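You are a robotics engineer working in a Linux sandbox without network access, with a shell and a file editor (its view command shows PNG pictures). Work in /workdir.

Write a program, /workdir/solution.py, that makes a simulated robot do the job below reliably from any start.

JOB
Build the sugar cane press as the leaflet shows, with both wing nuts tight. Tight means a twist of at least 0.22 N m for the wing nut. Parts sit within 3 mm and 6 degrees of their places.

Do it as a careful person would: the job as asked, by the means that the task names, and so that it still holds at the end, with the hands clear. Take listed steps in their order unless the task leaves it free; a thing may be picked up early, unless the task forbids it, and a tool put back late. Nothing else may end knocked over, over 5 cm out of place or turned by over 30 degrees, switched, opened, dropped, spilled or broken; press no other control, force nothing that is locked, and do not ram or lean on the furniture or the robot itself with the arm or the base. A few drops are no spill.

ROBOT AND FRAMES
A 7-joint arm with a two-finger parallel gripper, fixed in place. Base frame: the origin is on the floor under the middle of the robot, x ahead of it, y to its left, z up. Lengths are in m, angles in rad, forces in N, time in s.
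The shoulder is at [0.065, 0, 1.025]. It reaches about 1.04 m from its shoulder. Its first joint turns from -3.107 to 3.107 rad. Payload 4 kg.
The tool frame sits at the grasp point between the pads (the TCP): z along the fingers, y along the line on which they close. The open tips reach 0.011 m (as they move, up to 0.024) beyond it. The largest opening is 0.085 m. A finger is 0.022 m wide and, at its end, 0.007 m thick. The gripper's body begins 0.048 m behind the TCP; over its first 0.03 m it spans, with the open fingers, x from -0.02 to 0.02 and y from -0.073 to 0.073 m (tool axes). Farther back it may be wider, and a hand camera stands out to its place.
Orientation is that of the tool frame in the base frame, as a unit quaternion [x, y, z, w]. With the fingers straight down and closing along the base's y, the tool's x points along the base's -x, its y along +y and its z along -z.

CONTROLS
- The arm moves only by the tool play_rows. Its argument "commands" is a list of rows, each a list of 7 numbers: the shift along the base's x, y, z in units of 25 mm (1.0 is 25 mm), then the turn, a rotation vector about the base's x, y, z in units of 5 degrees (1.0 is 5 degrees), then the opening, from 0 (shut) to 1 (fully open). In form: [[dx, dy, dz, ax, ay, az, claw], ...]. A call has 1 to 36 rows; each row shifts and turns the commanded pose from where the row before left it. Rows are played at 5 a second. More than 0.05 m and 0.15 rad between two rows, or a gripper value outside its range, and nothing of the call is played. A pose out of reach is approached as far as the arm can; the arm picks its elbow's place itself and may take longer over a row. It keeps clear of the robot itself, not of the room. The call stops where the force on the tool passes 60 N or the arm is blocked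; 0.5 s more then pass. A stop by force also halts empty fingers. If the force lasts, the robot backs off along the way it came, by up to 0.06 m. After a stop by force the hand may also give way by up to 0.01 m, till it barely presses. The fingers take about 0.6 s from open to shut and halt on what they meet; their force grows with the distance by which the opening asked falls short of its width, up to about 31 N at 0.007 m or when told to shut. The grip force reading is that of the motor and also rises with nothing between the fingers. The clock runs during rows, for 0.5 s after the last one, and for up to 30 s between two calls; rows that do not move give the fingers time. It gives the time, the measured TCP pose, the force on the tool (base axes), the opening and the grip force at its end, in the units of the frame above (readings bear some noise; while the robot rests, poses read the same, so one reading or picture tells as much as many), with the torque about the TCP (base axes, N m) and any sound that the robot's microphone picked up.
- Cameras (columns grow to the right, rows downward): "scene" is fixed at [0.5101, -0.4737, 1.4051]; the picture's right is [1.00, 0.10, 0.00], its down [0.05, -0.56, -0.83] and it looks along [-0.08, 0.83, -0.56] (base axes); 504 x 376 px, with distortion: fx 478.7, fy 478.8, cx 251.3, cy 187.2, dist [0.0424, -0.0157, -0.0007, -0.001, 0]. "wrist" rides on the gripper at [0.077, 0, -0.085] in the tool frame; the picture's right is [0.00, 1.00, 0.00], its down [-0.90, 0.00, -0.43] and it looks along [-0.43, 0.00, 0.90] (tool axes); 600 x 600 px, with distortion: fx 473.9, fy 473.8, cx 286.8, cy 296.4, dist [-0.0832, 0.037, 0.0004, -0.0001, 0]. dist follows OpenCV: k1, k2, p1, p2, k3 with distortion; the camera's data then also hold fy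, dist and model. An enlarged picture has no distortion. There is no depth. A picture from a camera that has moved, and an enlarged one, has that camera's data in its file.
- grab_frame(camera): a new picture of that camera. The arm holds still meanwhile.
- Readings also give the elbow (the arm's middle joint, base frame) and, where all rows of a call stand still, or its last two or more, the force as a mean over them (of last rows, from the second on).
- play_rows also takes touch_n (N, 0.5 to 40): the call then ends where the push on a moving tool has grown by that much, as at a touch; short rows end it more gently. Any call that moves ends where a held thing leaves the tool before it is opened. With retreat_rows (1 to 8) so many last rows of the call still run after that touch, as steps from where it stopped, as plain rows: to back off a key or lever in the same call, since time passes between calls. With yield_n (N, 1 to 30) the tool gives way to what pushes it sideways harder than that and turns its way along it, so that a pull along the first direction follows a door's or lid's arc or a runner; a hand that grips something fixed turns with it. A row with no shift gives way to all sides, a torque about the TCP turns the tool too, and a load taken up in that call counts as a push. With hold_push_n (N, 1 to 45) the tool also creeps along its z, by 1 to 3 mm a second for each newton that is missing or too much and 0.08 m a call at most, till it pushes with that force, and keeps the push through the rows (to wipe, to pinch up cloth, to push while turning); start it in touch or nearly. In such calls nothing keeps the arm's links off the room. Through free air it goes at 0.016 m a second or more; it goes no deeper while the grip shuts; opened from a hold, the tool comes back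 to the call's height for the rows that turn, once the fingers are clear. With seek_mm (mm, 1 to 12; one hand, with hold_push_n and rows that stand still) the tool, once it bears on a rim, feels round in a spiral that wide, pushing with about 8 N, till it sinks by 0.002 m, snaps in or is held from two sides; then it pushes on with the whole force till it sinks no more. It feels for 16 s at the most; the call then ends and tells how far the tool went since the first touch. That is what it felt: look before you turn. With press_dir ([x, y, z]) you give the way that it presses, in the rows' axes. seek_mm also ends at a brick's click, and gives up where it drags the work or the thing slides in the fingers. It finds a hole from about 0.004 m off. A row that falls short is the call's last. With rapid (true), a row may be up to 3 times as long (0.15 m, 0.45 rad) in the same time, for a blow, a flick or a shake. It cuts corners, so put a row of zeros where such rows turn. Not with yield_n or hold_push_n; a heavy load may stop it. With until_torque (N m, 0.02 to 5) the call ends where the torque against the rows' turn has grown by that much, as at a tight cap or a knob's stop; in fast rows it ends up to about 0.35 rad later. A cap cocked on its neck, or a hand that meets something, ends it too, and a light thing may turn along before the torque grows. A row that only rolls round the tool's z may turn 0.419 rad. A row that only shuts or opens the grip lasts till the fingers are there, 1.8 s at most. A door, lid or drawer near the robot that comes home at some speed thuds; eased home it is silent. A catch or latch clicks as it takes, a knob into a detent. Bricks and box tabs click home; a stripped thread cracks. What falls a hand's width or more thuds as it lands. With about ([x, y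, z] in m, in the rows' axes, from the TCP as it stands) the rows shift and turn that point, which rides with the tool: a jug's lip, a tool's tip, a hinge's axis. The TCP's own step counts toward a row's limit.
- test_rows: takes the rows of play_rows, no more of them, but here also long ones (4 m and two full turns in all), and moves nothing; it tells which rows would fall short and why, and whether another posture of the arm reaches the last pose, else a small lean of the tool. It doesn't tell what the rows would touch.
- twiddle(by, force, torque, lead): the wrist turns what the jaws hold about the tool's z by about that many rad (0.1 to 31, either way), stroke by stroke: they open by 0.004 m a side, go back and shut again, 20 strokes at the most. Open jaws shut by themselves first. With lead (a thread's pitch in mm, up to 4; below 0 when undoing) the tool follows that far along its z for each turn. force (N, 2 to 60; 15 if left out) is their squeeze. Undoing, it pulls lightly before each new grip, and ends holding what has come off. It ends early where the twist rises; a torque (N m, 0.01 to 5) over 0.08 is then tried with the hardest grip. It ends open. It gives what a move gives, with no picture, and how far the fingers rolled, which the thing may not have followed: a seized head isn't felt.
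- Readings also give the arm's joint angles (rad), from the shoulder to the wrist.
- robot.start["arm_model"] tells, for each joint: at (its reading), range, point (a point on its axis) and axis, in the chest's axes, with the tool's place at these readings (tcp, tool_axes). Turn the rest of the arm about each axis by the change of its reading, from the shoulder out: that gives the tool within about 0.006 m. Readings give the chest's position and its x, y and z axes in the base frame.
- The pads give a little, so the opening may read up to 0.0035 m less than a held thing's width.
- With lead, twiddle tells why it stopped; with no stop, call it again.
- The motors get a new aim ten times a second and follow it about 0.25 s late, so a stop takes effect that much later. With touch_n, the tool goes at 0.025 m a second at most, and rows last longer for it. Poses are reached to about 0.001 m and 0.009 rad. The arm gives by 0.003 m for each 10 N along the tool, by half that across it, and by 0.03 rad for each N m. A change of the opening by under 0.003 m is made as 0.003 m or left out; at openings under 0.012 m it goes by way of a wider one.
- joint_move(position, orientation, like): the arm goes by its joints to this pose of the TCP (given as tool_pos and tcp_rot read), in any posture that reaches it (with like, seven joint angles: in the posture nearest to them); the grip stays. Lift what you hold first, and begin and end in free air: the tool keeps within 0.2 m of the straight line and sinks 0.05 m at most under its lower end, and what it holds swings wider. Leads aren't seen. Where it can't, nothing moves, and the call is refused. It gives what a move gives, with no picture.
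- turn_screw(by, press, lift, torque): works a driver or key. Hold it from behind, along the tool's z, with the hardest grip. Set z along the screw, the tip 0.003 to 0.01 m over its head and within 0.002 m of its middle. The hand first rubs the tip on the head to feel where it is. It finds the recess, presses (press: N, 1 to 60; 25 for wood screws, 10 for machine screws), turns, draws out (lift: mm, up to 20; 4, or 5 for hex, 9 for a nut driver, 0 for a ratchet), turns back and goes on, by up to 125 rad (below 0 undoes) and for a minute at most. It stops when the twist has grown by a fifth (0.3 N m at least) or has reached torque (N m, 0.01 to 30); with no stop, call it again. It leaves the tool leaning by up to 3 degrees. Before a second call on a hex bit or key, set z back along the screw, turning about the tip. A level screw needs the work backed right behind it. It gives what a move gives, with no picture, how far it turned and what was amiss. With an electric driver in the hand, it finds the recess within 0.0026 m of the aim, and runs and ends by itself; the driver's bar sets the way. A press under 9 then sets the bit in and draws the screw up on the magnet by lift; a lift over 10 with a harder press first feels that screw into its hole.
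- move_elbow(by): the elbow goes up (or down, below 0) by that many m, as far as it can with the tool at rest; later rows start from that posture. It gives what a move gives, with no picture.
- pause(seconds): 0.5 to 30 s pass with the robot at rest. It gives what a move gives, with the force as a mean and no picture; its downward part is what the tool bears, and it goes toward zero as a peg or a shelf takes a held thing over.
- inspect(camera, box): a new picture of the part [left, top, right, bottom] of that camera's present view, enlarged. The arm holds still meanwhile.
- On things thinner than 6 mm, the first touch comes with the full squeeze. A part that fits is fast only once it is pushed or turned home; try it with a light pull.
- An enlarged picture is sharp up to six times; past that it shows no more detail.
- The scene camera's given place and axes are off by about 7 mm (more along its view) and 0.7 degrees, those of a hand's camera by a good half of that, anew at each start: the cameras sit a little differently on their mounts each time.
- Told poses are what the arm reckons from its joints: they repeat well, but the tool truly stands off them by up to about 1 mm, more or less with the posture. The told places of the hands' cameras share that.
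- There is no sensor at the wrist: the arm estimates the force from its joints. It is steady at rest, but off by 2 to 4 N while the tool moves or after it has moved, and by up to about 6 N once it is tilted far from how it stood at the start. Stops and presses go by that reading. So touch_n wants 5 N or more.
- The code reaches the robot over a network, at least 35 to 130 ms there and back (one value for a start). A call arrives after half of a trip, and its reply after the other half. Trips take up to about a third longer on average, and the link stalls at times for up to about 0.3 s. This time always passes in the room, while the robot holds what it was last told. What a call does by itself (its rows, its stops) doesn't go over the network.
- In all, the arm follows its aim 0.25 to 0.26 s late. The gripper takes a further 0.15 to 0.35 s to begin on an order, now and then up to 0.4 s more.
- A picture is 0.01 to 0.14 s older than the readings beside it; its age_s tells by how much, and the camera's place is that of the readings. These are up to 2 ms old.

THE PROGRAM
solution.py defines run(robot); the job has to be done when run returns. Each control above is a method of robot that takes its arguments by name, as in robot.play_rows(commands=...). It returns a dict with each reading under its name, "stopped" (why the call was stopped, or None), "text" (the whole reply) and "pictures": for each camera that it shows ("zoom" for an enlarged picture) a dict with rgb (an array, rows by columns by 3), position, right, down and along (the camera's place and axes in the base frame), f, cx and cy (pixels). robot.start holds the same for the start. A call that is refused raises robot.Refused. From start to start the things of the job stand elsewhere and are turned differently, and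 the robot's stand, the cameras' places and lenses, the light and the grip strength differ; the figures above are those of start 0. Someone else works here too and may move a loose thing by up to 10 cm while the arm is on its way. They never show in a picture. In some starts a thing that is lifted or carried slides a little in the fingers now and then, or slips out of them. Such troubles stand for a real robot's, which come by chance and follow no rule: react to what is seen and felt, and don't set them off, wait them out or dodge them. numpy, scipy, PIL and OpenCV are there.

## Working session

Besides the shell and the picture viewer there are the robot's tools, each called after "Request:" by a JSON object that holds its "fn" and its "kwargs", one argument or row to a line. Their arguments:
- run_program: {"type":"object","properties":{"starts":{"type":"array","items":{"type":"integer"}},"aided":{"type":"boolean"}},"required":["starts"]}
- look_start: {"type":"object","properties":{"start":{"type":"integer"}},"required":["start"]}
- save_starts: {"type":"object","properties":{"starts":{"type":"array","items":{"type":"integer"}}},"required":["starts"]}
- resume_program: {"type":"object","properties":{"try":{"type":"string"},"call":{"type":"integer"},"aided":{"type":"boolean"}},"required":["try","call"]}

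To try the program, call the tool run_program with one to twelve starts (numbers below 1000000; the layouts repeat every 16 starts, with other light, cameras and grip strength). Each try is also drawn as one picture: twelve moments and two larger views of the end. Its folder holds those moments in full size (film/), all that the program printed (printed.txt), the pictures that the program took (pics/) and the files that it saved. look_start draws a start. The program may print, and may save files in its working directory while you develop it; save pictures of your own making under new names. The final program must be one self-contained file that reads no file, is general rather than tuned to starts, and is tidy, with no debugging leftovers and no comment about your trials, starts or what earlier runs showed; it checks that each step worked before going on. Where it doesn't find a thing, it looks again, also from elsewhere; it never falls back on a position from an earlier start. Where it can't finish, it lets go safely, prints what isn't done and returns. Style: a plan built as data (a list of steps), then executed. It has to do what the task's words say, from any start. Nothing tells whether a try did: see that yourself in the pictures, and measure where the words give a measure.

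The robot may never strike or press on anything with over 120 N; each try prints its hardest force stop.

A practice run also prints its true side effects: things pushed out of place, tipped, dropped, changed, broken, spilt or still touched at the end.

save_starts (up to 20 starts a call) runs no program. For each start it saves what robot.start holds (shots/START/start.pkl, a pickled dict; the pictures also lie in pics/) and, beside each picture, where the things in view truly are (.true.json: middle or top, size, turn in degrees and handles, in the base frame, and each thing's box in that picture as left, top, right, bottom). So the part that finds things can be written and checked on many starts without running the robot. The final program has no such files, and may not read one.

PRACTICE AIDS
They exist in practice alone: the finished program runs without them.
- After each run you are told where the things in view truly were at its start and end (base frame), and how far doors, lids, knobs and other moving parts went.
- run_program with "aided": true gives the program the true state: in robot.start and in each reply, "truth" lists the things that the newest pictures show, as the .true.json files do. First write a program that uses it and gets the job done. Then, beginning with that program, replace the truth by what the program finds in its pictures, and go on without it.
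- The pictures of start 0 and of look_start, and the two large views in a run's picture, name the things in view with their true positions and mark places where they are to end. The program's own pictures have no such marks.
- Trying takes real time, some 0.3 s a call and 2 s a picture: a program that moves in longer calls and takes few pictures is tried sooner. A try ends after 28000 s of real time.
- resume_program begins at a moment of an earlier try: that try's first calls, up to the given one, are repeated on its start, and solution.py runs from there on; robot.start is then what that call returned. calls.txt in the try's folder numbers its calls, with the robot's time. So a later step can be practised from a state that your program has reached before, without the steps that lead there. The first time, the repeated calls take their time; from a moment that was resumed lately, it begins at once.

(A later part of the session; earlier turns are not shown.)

```bash
cd /workdir && cat src/30_vision.py src/40_arm.py
```

```text
# ---------------------------------------------------------------- fitting shapes to pictures
GREY, GREENISH, GREEN, WOOD, RED, BRASS = range(6)
BOARD_CHROMA = (-0.33, -0.19)


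def chroma(rgb):
    """Red and blue relative to green, and brightness, all as logarithms."""
    image = np.log(cv2.GaussianBlur(rgb.astype(np.float32), (0, 0), 1.0) + 6)
    return image[..., 0] - image[..., 1], image[..., 2] - image[..., 1], image.mean(-1)


class Camera:
    """How a camera truly sits, relative to its told place, and its colour cast."""

    def __init__(self):
        self.error, self.cast = pose(), np.zeros(2)

    def balance(self, view):
        red, blue, _ = chroma(view.rgb)
        green = np.maximum(red, blue) < -0.07
        if green.mean() > 0.05:
            self.cast = np.array([np.median(red[green]), np.median(blue[green])]) - BOARD_CHROMA


class View:
    """One picture without distortion, and the hand as it stood in it."""

    def __init__(self, picture, camera, hand=None):
        self.rgb, self.camera, self.hand = picture["rgb"], camera, hand
        self.f, self.centre = picture["f"], np.array([picture["cx"], picture["cy"]])
        axes = Rotation.from_matrix(np.c_[picture["right"], picture["down"], picture["along"]])
        self.told = pose(picture["position"], axes.as_matrix())
        self.levels = {}

    @property
    def T(self):
        return self.told @ self.camera.error

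    @property
    def eye(self):
        return self.T[:3, 3]

    @cached_property
    def colours(self):
        red, blue = np.array(chroma(self.rgb)[:2]) - self.camera.cast[:, None, None]
        tests = [(blue < -0.55) & (-blue > 2.3 * red + 0.1) & (red > -0.2), (red > 0.2) & (blue > -0.45 * red),
                 (red > 0.08) & (blue < -0.12), (red < -0.25) & (blue < -0.07), np.maximum(red, blue) < -0.07]
        return np.select(tests, [BRASS, RED, WOOD, GREEN, GREENISH], GREY).astype(np.uint8)

    def covered(self, pixels, things, z):
        """Which of these pixels show one of the things, none of which lies under height z."""
        points, hit = self.on_plane(pixels, z), np.zeros(len(pixels), bool)
        for thing in things:
            hit[~hit] = thing.hides(points[~hit], self.eye)
        return hit

    def project(self, points):
        p = apply(inv(self.T), points)
        return self.f * p[..., :2] / np.maximum(p[..., 2:], 1e-3) + self.centre

    def on_plane(self, pixels, z):
        T = self.T
        flat = (np.asarray(pixels, float) - self.centre) / self.f
        ray = flat @ T[:3, :2].T + T[:3, 2]
        return T[:3, 3] + ray * (z - T[2, 3]) / np.minimum(ray[..., 2:], -1e-3)

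    def shows(self, pixels, margin=3):
        return ((pixels > margin) & (pixels < np.array(self.rgb.shape[1::-1]) - 1 - margin)).all(-1)

    def pixel_size(self, point):
        return max(apply(inv(self.T), point)[2], 0.02) / self.f

    def slopes(self, shrink):
        """The picture's colour slopes along x and y at about that coarseness, and the coarseness used."""
        shrink = 2 ** (max(0, round(2 * np.log2(shrink))) / 2)
        if shrink not in self.levels:
            image = np.log(self.rgb.astype(np.float32) + 25)
            image = cv2.GaussianBlur(image, (0, 0), max(1.0, 0.8 * shrink))
            image = cv2.warpAffine(image, np.eye(2, 3) / shrink, [int(n / shrink) for n in image.shape[1::-1]])
            self.levels[shrink] = [cv2.Sobel(image, -1, *d, scale=1 / 8) for d in ((1, 0), (0, 1))]
        return *self.levels[shrink], shrink

    def edges_of(self, thing, others=()):
        """Points and directions, in the thing's frame, of those of its edges that this picture shows."""
        eye = self.eye
        own_eye = apply(inv(thing.T), eye)
        p, t = thing.shape.lines(own_eye)
        keep = self.shows(self.project(apply(thing.T, p))) & (np.abs((t * unit(p - own_eye)).sum(1)) < 0.94)
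        for other in [thing, self.hand, *others]:
            if other is not None and keep.any():
                keep[keep] = ~other.hides(apply(thing.T, p[keep]), eye)
        return p[keep], t[keep]

    def normals(self, points, tangents):
        pixels = self.project(points)
        along = unit(self.project(points + 0.1 * MM * tangents) - pixels)
        return pixels, np.c_[-along[:, 1], along[:, 0]]


def edge_strength(gx, gy, nx, ny):
    """From 0 to 1: how clear an edge across the direction (nx, ny) is."""
    across, along = norm(gx * nx + gy * ny, axis=-1), norm(gy * nx - gx * ny, axis=-1)
    clear = np.maximum(across - 1.3 * along - 0.004, 0)
    return clear / (clear + 0.025), across


class Trace:
    """The edges that a picture has near the edges of a thing."""
    STEPS = np.arange(-9, 9.1, 0.5)

    def __init__(self, view, thing, reach, others):
        self.view, self.thing = view, thing
        self.points, tangents = view.edges_of(thing, others)
        gx, gy, self.shrink = view.slopes(reach / 7 / view.pixel_size(thing.middle))
        self.pixels, self.normal = view.normals(apply(thing.T, self.points), tangents @ thing.T[:3, :3].T)
        if len(self.points):
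            line = (self.pixels[:, None] / self.shrink + self.STEPS[:, None] * self.normal[:, None]).astype(np.float32)
            gx, gy = (cv2.remap(g, line, None, cv2.INTER_LINEAR) for g in (gx, gy))
            strength, s = edge_strength(gx, gy, self.normal[:, :1, None], self.normal[:, 1:, None])
            before, here, after = s[:, :-2], s[:, 1:-1], s[:, 2:]
            self.strength = strength[:, 1:-1] * ((here >= before) & (here > after))
            self.offset = self.STEPS[1:-1] + 0.25 * (after - before) / np.maximum(2 * here - before - after, 1e-9)

    def match(self, spread):
        """For each point: the distance to its best edge, that edge's weight, and the distance's slope."""
        T = self.view.T
        p = apply(inv(T) @ self.thing.T, self.points)
        flat = p[:, :2] / p[:, 2:]
        moved = ((self.view.f * flat + self.view.centre - self.pixels) * self.normal).sum(1) / self.shrink
        gaps = self.offset - moved[:, None]
        weights = self.strength * np.exp(-0.5 * np.minimum((gaps / spread) ** 2, 50))
        rows, best = np.arange(len(p)), weights.argmax(1)
        slope = np.c_[self.normal, -(self.normal * flat).sum(1)] * self.view.f / self.shrink / p[:, 2:]
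        return gaps[rows, best], weights[rows, best], slope @ T[:3, :3].T


FREE = (0.02, 0.02, 0.02, 0.5, 0.5, 0.5)
LEVEL = (0.02, 0.02, 0.02, 1e-5, 1e-5, 0.5)
SINGLE_VIEW = (0.02, 0.02, 1e-5, 0.5, 0.5, 0.5)
STEADY = (0.02, 0.02, 1e-6, 0.02, 0.02, 0.5)
HELD = (0.25 * MM, 0.25 * MM, 0.25 * MM, 0.01, 0.01, 0.02)
SEATED = (0.02, 0.02, 1e-6, 0.01, 0.01, 0.5)
ON_STUD = (0.2 * MM, 0.2 * MM, 0.02, 1e-3, 1e-3, 0.5)
RESTING = (0.02, 0.02, 1e-6, 1e-5, 1e-5, 0.5)


def fit(thing, views, reaches, others=(), sure=FREE, slips=()):
    """Moves the thing till its edges lie on those of the pictures, and scores the match from 0 to 1.

    reaches: how far off it may be in each round, in mm; sure: how far its shift and turn may stray;
    slips: further ways in which it may have moved, each a shift and a turn.
    """
    start = Thing(thing.kind, thing.T, thing.shape)
    stiffness = inv(np.diag(np.square(sure)) + sum(np.outer(slip, slip) for slip in slips))
    for reach in reaches:
        traces = [t for t in (Trace(v, thing, reach * MM, others) for v in views) if len(t.points)]
        for spread in (5, 3.5, 2.5, 1.8, 1.3, 1.0):
            H, g = stiffness.copy(), stiffness @ np.r_[start.middle - thing.middle, rotvec(start.T @ inv(thing.T))]
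            for trace in traces:
                gap, weight, push = trace.match(spread)
                J = np.c_[push, np.cross(apply(thing.T, trace.points) - thing.middle, push)]
                H += (J.T * weight) @ J / spread ** 2
                g += J.T @ (weight * gap) / spread ** 2
            H += 1e-3 * np.trace((H - stiffness)[:3, :3]) * np.diag(np.repeat([1, thing.shape.radius ** 2], 3))
            if thing.shape.folds == 0:
                H[3:, 3:] += 1e12 * np.outer(thing.T[:3, 2], thing.T[:3, 2])
            step = np.linalg.solve(H, g)
            thing.T = shifted(turned(thing.T, rot(step[3:]), thing.middle), step[:3])
    thing.score = np.concatenate([np.zeros(10)] + [t.match(1.2)[1] for t in traces]).mean()
    return thing


def calibrate(camera, thing, views):
    """Finds the camera's true seat from pictures of one level thing, and puts the thing where they agree."""
    marks = apply(pose(thing.shape.middle), thing.shape.radius / 2 * np.r_[EYE[:2], -EYE[:2]])
    seen = [(v.told, inv(v.T) @ fit(Thing(thing.kind, thing.T), [v], (14, 7, 3, 1.5)).T) for v in views]
    level = pose(thing.T[:3, 3], rz(yaw_of(thing.T)))

    def poses(x):
        return pose(x[:3], rot(x[3:6])), level @ pose(x[6:9], rz(x[9]))

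    def misfit(x):
        error, T = poses(x)
        gaps = [(apply(told @ error @ own, marks) - apply(T, marks)).ravel() / (1 * MM) for told, own in seen]
        return np.concatenate(gaps + [x[:3] / (5 * MM), x[3:6] / (0.3 * DEG)])

    camera.error, thing.T = poses(least_squares(misfit, np.zeros(10), loss="soft_l1", x_scale=0.01).x)


# ---------------------------------------------------------------- the arm
UPPER_ARM, FOREARM, WRIST = 0.4208, 0.3143, 0.3095
NEAREST, FARTHEST = 0.26, 0.722
OPEN = 0.085
# To keep off the mast on the stand's left: turns of the first joint, and the least lean of the upper arm at each.
MAST = (0.85, 1.15, 1.45, 1.7), (-0.3, 0.42, 0.55, 0.72)


class Trouble(Exception):
    """A step did not work out."""


class Arm:
    """Moves the tool, takes pictures and keeps the latest readings."""

    def __init__(self, robot):
        self.robot, self.state, self.asked_gap = robot, robot.start, OPEN
        points = np.array(robot.start["arm_model"]["point"]) + robot.start["chest position"]
        self.shoulder = np.r_[points[0, :2], points[1, 2]]
        self.lens = robot.start["pictures"]["wrist"]
        self.camera = Camera()
        self.mount = inv(self.T) @ View(self.lens, self.camera).told

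    @property
    def T(self):
        return pose(self.state["tool_pos"], Rotation.from_quat(self.state["tcp_rot"]).as_matrix())

    @property
    def gap(self):
        return self.state["finger_gap"]

    @property
    def q(self):
        return np.array(self.state["joint angles"])

    def wrist(self, T):
        return T[:3, 3] - WRIST * T[:3, 2] - self.shoulder

    def joints(self, T):
        """The joint angles for this pose with the elbow up."""
        w = self.wrist(T)
        q1 = np.arctan2(w[1], w[0])
        q4 = np.arccos(np.clip((w @ w - UPPER_ARM ** 2 - FOREARM ** 2) / (2 * UPPER_ARM * FOREARM), -1, 1))
        q2 = np.arctan2(norm(w[:2]), w[2]) - np.arctan2(FOREARM * np.sin(q4), UPPER_ARM + FOREARM * np.cos(q4))
        M = (rz(q1) @ ry(q2 + q4)).T @ T[:3, :3]
        q5, q6, q7 = -np.arctan2(M[1, 2], M[0, 2]), tilt_of(M), wrap(np.pi - np.arctan2(M[2, 1], -M[2, 0]))
        return np.array([q1, q2, 0, q4, q5, q6, q7])

    def reaches(self, T):
        q = self.joints(T)
        return (NEAREST <= norm(self.wrist(T)) <= FARTHEST and q[1] > np.interp(q[0], *MAST) - 0.01
                and abs(q[4]) < 1.9 and 0.24 < q[5] < 1.95 and abs(q[6]) < 2.9)

    def within_reach(self, T):
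        """The pose, drawn toward the robot or away from it as far as need be."""
        w = self.wrist(T)
        low, high = np.sqrt(np.maximum(np.array([NEAREST + MM, FARTHEST - MM]) ** 2 - w[2] ** 2, 0.04))
        elbow = ry(np.interp(np.arctan2(w[1], w[0]), *MAST)) @ UP * UPPER_ARM
        low = max(low, elbow[0] + np.sqrt(max(FOREARM ** 2 - (w[2] - elbow[2]) ** 2, 0)))
        return shifted(T, np.r_[unit(w[:2]) * np.clip(norm(w[:2]), low, high) - w[:2], 0])

    def leaning(self, T, point, rise):
        """The pose, leant outward about the point if that is needed to reach it and that much above it."""
        for _ in range(2):
            w = self.wrist(T) + UP * rise
            lean = np.clip((norm(w) - FARTHEST + MM) / WRIST, 0, 3 * DEG)
            T = turned(T, rot(unit(np.cross(w, UP)) * lean), point)
        return T

    def ask(self, control, **arguments):
        try:
            return getattr(self.robot, control)(**arguments)
        except self.robot.Refused as refusal:
            raise Trouble(f"the robot refused to {control} ({refusal})") from refusal

    def call(self, control, **arguments):
        self.state = self.ask(control, **arguments)
        return self.state["stopped"]

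    def rows(self, poses, step, turn):
        rows, last = [], self.T
        for T in poses:
            shift, spin = T[:3, 3] - last[:3, 3], rotvec(T @ inv(last))
            n = int(np.ceil(max(norm(shift) / step, norm(spin) / turn, 1e-6)))
            rows += [[*(shift / n / 0.025), *(spin / n / (5 * DEG)), self.asked_gap / OPEN]] * n
            last = T
        return np.array(rows).tolist()

    def follow(self, *poses, step=0.04, turn=0.14, **options):
        """Goes through the poses in straight lines; tells why it was stopped, if it was.

        A careful move that ends pressing on something eases off again.
        """
        rows = self.rows(poses, step, turn)
        for i in range(0, len(rows), 36):
            if self.call("play_rows", commands=rows[i:i + 36], **options):
                return self.state["stopped"]
        short = self.T[:3, 3] - poses[-1][:3, 3]
        if "touch_n" in options and norm(short) > 1.2 * MM:
            self.call("play_rows", commands=self.rows([shifted(self.T, short * (1 - 0.4 * MM / norm(short)))], step, turn))
        return None

    def jump(self, T):
        """Goes by the joints, which also brings the elbow back up; tells whether it could."""
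        try:
            return not self.call("joint_move", position=T[:3, 3].tolist(), like=self.joints(T).tolist(),
                                 orientation=Rotation.from_matrix(T[:3, :3]).as_quat().tolist())
        except Trouble:
            return False

    def roll(self, angle, step, **options):
        """Turns the tool about its own axis; tells why it was stopped, if it was."""
        n = int(np.ceil(abs(angle) / step + 1e-9))
        row = [0, 0, 0, *(self.T[:3, 2] * angle / n / (5 * DEG)).tolist(), self.asked_gap / OPEN]
        return self.call("play_rows", commands=[row] * n, **options)

    def seek(self):
        """Feels round for a hole under the held part, and pushes it in."""
        self.call("play_rows", commands=[[0, 0, 0, 0, 0, 0, self.asked_gap / OPEN]] * 3,
                  hold_push_n=11, seek_mm=4, press_dir=[0, 0, -1])

    def grip(self, gap):
        self.asked_gap = float(np.clip(gap, 0, OPEN))
        self.call("play_rows", commands=[[0, 0, 0, 0, 0, 0, self.asked_gap / OPEN]])

    def look(self, point=None, radius=0.0):
        """A picture from the hand camera: the whole view, or enlarged round a point."""
        lens, size = self.lens, np.array(self.lens["rgb"].shape[1::-1])
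        half, middle = size.min() / 2, size / 2
        if point is not None:
            p = apply(inv(self.T @ self.mount @ self.camera.error), point)
            flat = p[:2] / max(p[2], 0.02)
            r2 = min(flat @ flat, 1.0)
            half = np.clip(lens["f"] * radius / max(p[2], 0.02), size.min() / 12, half)
            middle = lens["f"] * flat * (1 + lens["dist"][0] * r2 + lens["dist"][1] * r2 * r2) + [lens["cx"], lens["cy"]]
            middle = np.clip(middle, half, size - half)
        reply = self.ask("inspect", camera="wrist", box=[*(middle - half).tolist(), *(middle + half).tolist()])
        return View(reply["pictures"]["zoom"], self.camera, Thing("hand", self.T, hand_shape(round(self.gap / MM))))
```

```bash
cd /workdir && cat src/50_bench.py src/55_grips.py
```

```text
# ---------------------------------------------------------------- the bench, and ways across it
BOARD_THICKNESS = 0.012
SLACK = {"board": 0.6 * MM, "holders": 2 * MM, "leaflet": 8 * MM, "base": 0.5 * MM}


class Bench:
    """What stands where on the table."""

    def __init__(self, board):
        self.board = board
        self.fixed = [board, Thing("holders", board.T)]
        self.loose, self.built, self.front = [], [], 0.25

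    @property
    def top(self):
        return self.board.T[2, 3]

    @property
    def things(self):
        return self.fixed + self.built + self.loose

    def around(self, thing):
        """The things that could hide some of this one."""
        return [t for t in self.things if t is not thing and t is not self.board
                and norm(t.middle - thing.middle) < t.shape.radius + thing.shape.radius + 0.1]

    def room(self, points, need=0.0, enough=0.03):
        """How far the points keep from everything, beyond what they need; for several sets of points, one value each."""
        need = np.broadcast_to(need, points.shape[:-1])
        room = np.minimum(enough, points[..., 2] - need - (self.top - BOARD_THICKNESS) - SLACK["board"])
        low, high = points.reshape(-1, 3).min(0), points.reshape(-1, 3).max(0)
        for thing in self.things:
            if norm(thing.middle - np.clip(thing.middle, low, high)) < thing.shape.radius + need.max() + enough + 0.01:
                extra = need + SLACK.get(thing.kind, 2 * MM if thing in self.loose else 0.5 * MM)
                own = apply(inv(thing.T), points)
                near = np.maximum(thing.shape.low - own, own - thing.shape.high).max(-1) - extra < room
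                room[near] = np.minimum(room[near], thing.shape.distance(own[near]) - extra[near])
        return room.min(-1)

    def hand_room(self, T, gap, enough=0.03):
        points, need = hand_points(round(gap / MM))
        return self.room(apply(T, points), need, enough)

    @contextmanager
    def without(self, part):
        self.loose.remove(part)
        try:
            yield
        finally:
            self.loose.append(part)


def lean_and_heading(T):
    lean = swing(-UP, T[:3, 2])
    return rotvec(lean), yaw_of(lean.T @ T[:3, :3] @ DOWN)


def tool_pose(at, heading, lean=(0, 0, 0)):
    return pose(at, rot(lean) @ rz(heading) @ DOWN)


def crossing(arm, start, goal):
    """Poses from the start to the goal, turning whichever way keeps the last joint inside its range."""
    (lean0, heading0), (lean1, heading1) = lean_and_heading(start), lean_and_heading(goal)
    shift, ways = goal[:3, 3] - start[:3, 3], []
    for turn in wrap(heading1 - heading0) + np.array([0, -2, 2]) * np.pi:
        n = int(max(norm(shift) / 0.036, np.hypot(turn, norm(lean1 - lean0)) / 0.125)) + 1
        way = [arm.within_reach(tool_pose(start[:3, 3] + s * shift, heading0 + s * turn, lean0 + s * (lean1 - lean0)))
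               for s in np.linspace(0, 1, n + 1)]
        end = arm.q[6] + wrap(np.diff([arm.joints(T)[6] for T in [arm.T, *way]])).sum()
        ways.append((abs(end), way))
    return min(ways, key=lambda w: w[0])[1]


def column(arm, T, height):
    """Poses from this one straight up to that height, as far as the reach allows."""
    n = int(np.ceil((height - T[2, 3]) / 0.036))
    return [arm.within_reach(shifted(T, UP * (height - T[2, 3]) * i / n)) for i in range(1, n + 1)]


def route(arm, bench, goal, load=np.zeros((0, 3))):
    """The lowest way up, across and down to the goal that keeps the hand and its load clear."""
    start, best = arm.T, (-np.inf, None)
    points, need = hand_points(round(max(arm.gap, arm.asked_gap) / MM))
    points, need = np.r_[points[::2], load], np.r_[need[::2], np.zeros(len(load))]
    for height in max(start[2, 3], goal[2, 3]) + np.arange(0, 0.33, 0.03):
        up, down = column(arm, start, height), column(arm, goal, height)[::-1]
        way = up + crossing(arm, ([start] + up)[-1], (down + [goal])[0])[1:-1] + down
        spare = 0.0
        for T in way:
            aside = min(norm((T - end)[:2, 3]) + 0.05 * norm(rotvec(T @ inv(end))) for end in (start, goal))
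            wanted = min(0.025, 0.5 * aside - 0.004)
            spare = min(spare, bench.room(apply(T, points), need, wanted) - wanted)
        if spare > best[0]:
            best = spare, way + [goal]
        if spare >= 0:
            break
    return best[1]


# ---------------------------------------------------------------- choosing grips
class Site(NamedTuple):
    """Where the pads can pinch a part, in mm and degrees."""
    middle: tuple       # midway between the pads
    span: tuple         # from one pad to the other
    length: float       # of the lines of touch, along the part's axis
    depth: float        # how far the tips should pass the middle
    turns: tuple = ()   # at which it repeats round the axis; none for all round
    cost: float = 0.0


class Rest(NamedTuple):
    """A way in which a part lies on the board, in degrees."""
    tilt: float
    slack: float        # let go this far off it, the part still falls into it
    cost: float = 0.0
    turns: tuple = ()


# A part is fitted by its first site, with the hand along its axis.
SITES = {
    "bush": [Site((0, 0, 15.6), (0, 30, 0), 8, 3), Site((0, 0, 5.5), (0, 20.8, 0), 9, 3, cost=0.5),
             Site((0, 9, 9.8), (0, 0, 19.6), 0, 4, cost=2)],
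    "roller": [Site((0, 0, 119), (0, 9.6, 0), 17, 9, (0, 90, 180, 270)), Site((0, 0, 52), (0, 41, 0), 20, 10),
               Site((0, 0, 88), (0, 14, 0), 12, 6, cost=1)],
    "plate": [Site((0, 0, 6), (0, 68, 0), 12, 4, (0, 180))],
    "nut": [Site((0, 0, 17), (37.5, 0, 0), 7, 8.5, (0, 180)), Site((0, 0, 6), (0, 16.9, 0), 10, 3, cost=1),
            Site((0, 6.6, 6), (0, 0, 11.9), 0, 4, cost=0.5), Site((0, 0, 6), (0, 16.9, 11.9), 0, 4, cost=1.5),
            Site((0, 0, 0), (16.9, 0, 0), 0, 2, (0, 180), 2)],
    "gear": [Site((0, 0, 6), (0, 48.1, 0), 12, 3.5, tuple(np.arange(16) * 22.5 + 11.25))],
    "bar": [Site((0, 0, 25), (0, 18, 0), 10, 4, (0, 180))],
}
RESTS = {"bush": [Rest(0, 16), Rest(70, 20, 4)], "roller": [Rest(0, 0), Rest(90, 0, 5)], "plate": [Rest(0, 0)],
         "nut": [Rest(0, 35), Rest(90, 8, 10, (90, 270))], "gear": [Rest(0, 20)], "bar": [Rest(0, 0)]}
PLAYS = (6 * MM, 4.5 * MM, 3 * MM)
MOST_LEAN = 60 * DEG


class Grip(NamedTuple):
    """The tool's pose in a part's frame, the width between the pads and their play on each side when open."""
    T: np.ndarray
    width: float
    play: float = PLAYS[-1]

    @property
    def opening(self):
        return min(OPEN, self.width + 2 * self.play)


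def way_out(T):
    """The direction nearest to straight up in which the open fingers slide off a part."""
    return unit(UP - T[2, 1] * T[:3, 1])


def way_from_under(T):
    """The level shift that draws the lower finger out from under a part; none unless the hand lies on its side."""
    return -unit(T[:3, 2] * [1, 1, 0]) * 0.018 * (abs(T[2, 1]) > 0.45)


def grip_room(arm, bench, part_pose, grip):
    """The room that the hand has in coming to a part, shutting on it and leaving; below zero if it can't."""
    T = part_pose @ grip.T
    room = 0.01 if arm.reaches(T) and arm.reaches(shifted(T, way_out(T) * 0.015)) else -1.0
    for rise, gap in ((0, grip.opening), (0, grip.width), (0.012, grip.opening), (0.03, grip.opening)):
        if room >= 0:
            room = bench.hand_room(shifted(T, way_out(T) * rise), gap, room)
    return room


def spares(points, gap, play):
    """For each set of points in the tool frame: whether the hand keeps off them as it shuts by that play to that gap."""
    clear, (x, y, z) = True, np.moveaxis(points, -1, 0) / MM
    y = np.abs(y)
    for n, (x0, x1, y0, y1, z0, z1) in enumerate(hand_boxes(gap)):
        if y1 > 0:
            m = 0.8 if n < 4 else 4
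            clear &= ~((x > x0 - m) & (x < x1 + m) & (y > y0) & (y < y1 + play / MM) & (z > z0 - m) & (z < z1 + m)).any(-1)
    return clear


def rests(kind, T):
    """With the tool at this pose in a part's frame: the directions that could be up in putting it down, and their costs."""
    back, closing = -T[:3, 2], T[:3, 1]
    for rest in RESTS[kind]:
        for turn in np.array(rest.turns) * DEG if rest.turns else [np.arctan2(back[1], back[0])]:
            for share in (0, 0.5, 1) if rest.slack else (0,):
                up = rz(turn) @ ry(rest.tilt * DEG) @ UP
                up = swing(up, back, share * rest.slack * DEG) @ up
                if between(up, back) < MOST_LEAN:
                    yield 3 + rest.cost + 1.5 * share ** 2 + (between(up, back) / 0.7) ** 2 + 6 * (up @ closing) ** 2, up


class Pinch:
    """The hand, turned in one way, at a site of a part."""

    def __init__(self, arm, part, site, middle, span, R, fitting):
        self.part, self.site, self.middle, self.span, self.fitting = part, site, middle, span, fitting
        self.width, self.effort = abs(span @ R[:, 1]), np.inf
        spot = apply(part.T, middle)
        T = part.T @ pose(middle + R[:, 2] * (site.depth * MM - fingertip(self.width)), R)
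        leant = arm.leaning(T, spot, 0.017)
        self.T = inv(part.T) @ leant
        if arm.reaches(leant):
            q, lean, slope = arm.joints(leant), between(leant[:3, 2], -UP), np.arcsin(abs(leant[2, 1]))
            askew, lever = between(unit(span), R[:, 1]) + 3 * between(T[:3, 2], leant[:3, 2]), norm((spot - part.middle)[:2])
            self.effort = (site.cost + (lean / 0.7) ** 2 + (slope / 0.4) ** 2 + (askew / 0.4) ** 2 + lever / 0.012
                           + 0.08 * abs(q[6] - arm.q[6]) + 0.03 * q[6] ** 2)

    def best_grip(self, arm, bench, up):
        """The best place for the pads, with its cost; up is as in rests, or None for fitting the part."""
        grid = product((0,), np.arange(-5.6, 0.1, 0.7)) if up is None else product(range(-8, 9, 2), np.arange(-5.6, 10, 0.7))
        shifts = np.array([(aside, 0, deeper) for aside, deeper in grid]) * MM
        touches = [self.middle + self.span * side + UP * self.site.length * MM * along
                   for side in (0.5, -0.5) for along in (-0.4, 0, 0.4)]
        touches = apply(inv(self.T), touches) - shifts[:, None]
        inside = np.minimum(11 * MM - np.abs(touches[..., 0]), fingertip(self.width) - touches[..., 2])
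        cover = np.clip(inside / (4 * MM), 0, 1).reshape(-1, 2, 3).mean(2).min(1)
        points, need = hand_points(round(self.width / MM), 4)
        hands, body = apply(self.T, points + shifts[:, None]), self.part.shape.points
        good, drop = cover > 0.4, np.zeros(len(shifts))
        if up is not None:
            drop = np.maximum((body @ up).min() - (hands @ up - need).min(1) + 1.5 * MM, 0)
            good &= drop < 1.5 * MM
        good[good] = spares(apply(inv(self.T), body) - shifts[good, None], self.width + 1.8 * MM, PLAYS[0])
        if good.any():
            room = bench.room(apply(self.part.T, hands[good]), need, 2 * MM)
            costs = (3 * (1 - cover) + norm(shifts, axis=1) / 0.025 + drop / (2 * MM))[good] + 0.8 * (1 - room / (2 * MM))
            for i in [i for i in np.argsort(costs) if room[i] >= 0][:4]:
                for play in PLAYS:
                    grip = Grip(self.T @ pose(shifts[good][i]), self.width, play)
                    T = self.part.T @ grip.T
                    passed = np.array([apply(inv(shifted(T, way_out(T) * d)), self.part.points) for d in (0.008, 0.018, 0.035)])
                    if grip_room(arm, bench, self.part.T, grip) >= 0 and spares(passed, grip.opening - 3 * MM, 3 * MM).all():
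                        return costs[i] + (PLAYS[0] - play) / (6 * MM), grip
        return np.inf, None


def pinches(arm, part):
    """The ways in which the hand might pinch the part as it lies."""
    up = part.T[2, :3]
    for site in SITES[part.kind]:
        turns = np.array(site.turns) * DEG if site.turns else np.arctan2(up[1], up[0]) + np.arange(0, 360, 15) * DEG
        for turn, sign in product(turns, (1, -1) if site.span[2] else (1,)):
            middle, span = rz(turn) @ site.middle * MM, rz(turn) @ site.span * sign * MM
            slope = abs(between(up, unit(span)) - np.pi / 2)
            for skew in np.arange(0, min(slope, 25 * DEG) + 4 * DEG, 8 * DEG) if site.turns or site.span[2] else (0,):
                y = swing(unit(span), unit(span - up * (up @ span)), skew) @ unit(span)
                x = unit(np.cross(UP if abs(y[2]) < 0.5 else up, y))
                for pitch in np.arange(-180, 180, 7.5) * DEG if slope - skew < 33 * DEG else ():
                    R = np.c_[x, y, np.cross(x, y)] @ ry(pitch)
                    fitting = site is SITES[part.kind][0] and pitch == skew == 0
                    if between(R[:, 2], -up) < MOST_LEAN and (fitting or slope - skew < 18 * DEG):
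                        yield Pinch(arm, part, site, middle, span, R, fitting)


def seating(arm, bench, kind, seat, grip):
    """Of the seat's alike turns, the one that suits this grip best; None if none does."""
    folds, options, best = SHAPES[kind].folds or 24, [], (np.inf, None)
    for k in range(folds):
        S = seat @ pose(R=rz(2 * np.pi * k / folds))
        q = arm.joints(S @ grip.T)
        options.append((0.1 * abs(q[6] - arm.q[6]) + 0.1 * q[6] ** 2, k, S))
    for cost, _, S in sorted(options):
        if cost < best[0] - 0.1:
            leant = arm.leaning(S @ grip.T, S[:3, 3], 0.017) @ inv(grip.T)
            room = grip_room(arm, bench, leant, grip._replace(play=PLAYS[-1]))
            if room >= 0:
                sides = apply(S @ grip.T, [[0, side * (grip.width / 2 + 0.012), 0] for side in (1, -1)])
                best = min(best, (cost + 1 - bench.room(sides, enough=0.015) / 0.015, S), key=lambda option: option[0])
    return best[1]


def free_spots(arm, bench, near):
    """Places on the board, with what each costs: the roomy ones within easy reach first."""
    grid = np.stack(np.meshgrid(np.arange(-0.39, 0.4, 0.02), np.arange(-0.125, 0.13, 0.018), 0), -1).reshape(-1, 3)
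    spots = apply(bench.board.T, grid)
    floor, funnel = (np.concatenate([np.c_[circle(r, n=16), np.full(16, z)] for r, z in rings]) for rings in
                     ([(0.02, 0.011), (0.04, 0.011)], [(0.012, 0.032), (0.02, 0.06), (0.04, 0.09), (0.05, 0.13)]))
    room = np.minimum(bench.room(spots[:, None] + funnel), 3 * bench.room(spots[:, None] + floor))
    reach = norm((spots - arm.shoulder)[:, :2], axis=1)
    cost = 2 - room / 0.015 + (np.maximum(np.abs(reach - 0.49) - 0.09, 0) / 0.06) ** 2 + 2 * norm(spots - near, axis=1)
    return [(cost[i], spots[i]) for i in np.argsort(cost)[:90]]


def resting(arm, bench, kind, grip, up, spots):
    """Where on the board to put down a part held by this grip, with that side up; None if there is no place."""
    body, options, grip = SHAPES[kind].points, [], grip._replace(play=PLAYS[-1])
    points, need = hand_points(round(grip.opening / MM), 4)
    rest = pose(-UP * (body @ up).min(), swing(up, UP))
    hand = rest @ grip.T
    points, need = np.r_[points, points + way_from_under(hand) @ hand[:3, :3]], np.r_[need, need]
    for (cost, spot), heading in product(spots, np.arange(0, 360, 20) * DEG):
        P = pose(spot, rz(heading)) @ rest
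        if arm.reaches(P @ grip.T):
            q = arm.joints(P @ grip.T)
            radial = abs(P[:2, 2] @ unit((spot - arm.shoulder)[:2]))
            options.append((cost + 0.1 * abs(q[6] - arm.q[6]) + 0.05 * q[6] ** 2 + 0.5 * (q[5] - 1.1) ** 2 + radial, P))
    if not options:
        return None
    costs, poses = map(np.array, zip(*options))
    hands, bodies = apply_each(poses @ grip.T, points), apply_each(poses, body[::len(body) // 100])
    for raised in (hands, bodies):
        raised[..., 2] = np.maximum(raised[..., 2], bench.top + 0.011)
    room = np.minimum(bench.room(hands, need, 0.01), bench.room(bodies, enough=0.01)) - 3 * MM
    order = [i for i in np.argsort(costs - room / 0.004) if room[i] >= 0]
    return next((poses[i] for i in order[:20] if grip_room(arm, bench, shifted(poses[i], UP * 5 * MM), grip) >= 0), None)


def plan_taking(arm, bench, part, seat):
    """A grip for the part, and the side to turn up in putting it down for a better one (None to fit it at once)."""
    ways = [(pinch.effort + cost, pinch, up) for pinch in pinches(arm, part) if pinch.effort < np.inf
            for cost, up in [*rests(part.kind, pinch.T), *[(0, None)] * int(pinch.fitting)]]
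    queue, placeless = [(way[0], n, None) for n, way in enumerate(ways)], Counter()
    heapify(queue)
    with bench.without(part):
        while queue:
            cost, n, grip = heappop(queue)
            _, pinch, up = ways[n]
            if grip is None:
                extra, grip = pinch.best_grip(arm, bench, up)
                if grip:
                    heappush(queue, (cost + 0.7 * extra, n, grip))
            elif up is None:
                if seating(arm, bench, part.kind, seat, grip) is not None:
                    return grip, None
            else:
                lean = tuple(np.round(4 * up @ grip.T[:3, :2]))
                if placeless[lean] < 3 and resting(arm, bench, part.kind, grip, up, free_spots(arm, bench, part.middle)) is not None:
                    return grip, up
                placeless[lean] += 1
    return None
```

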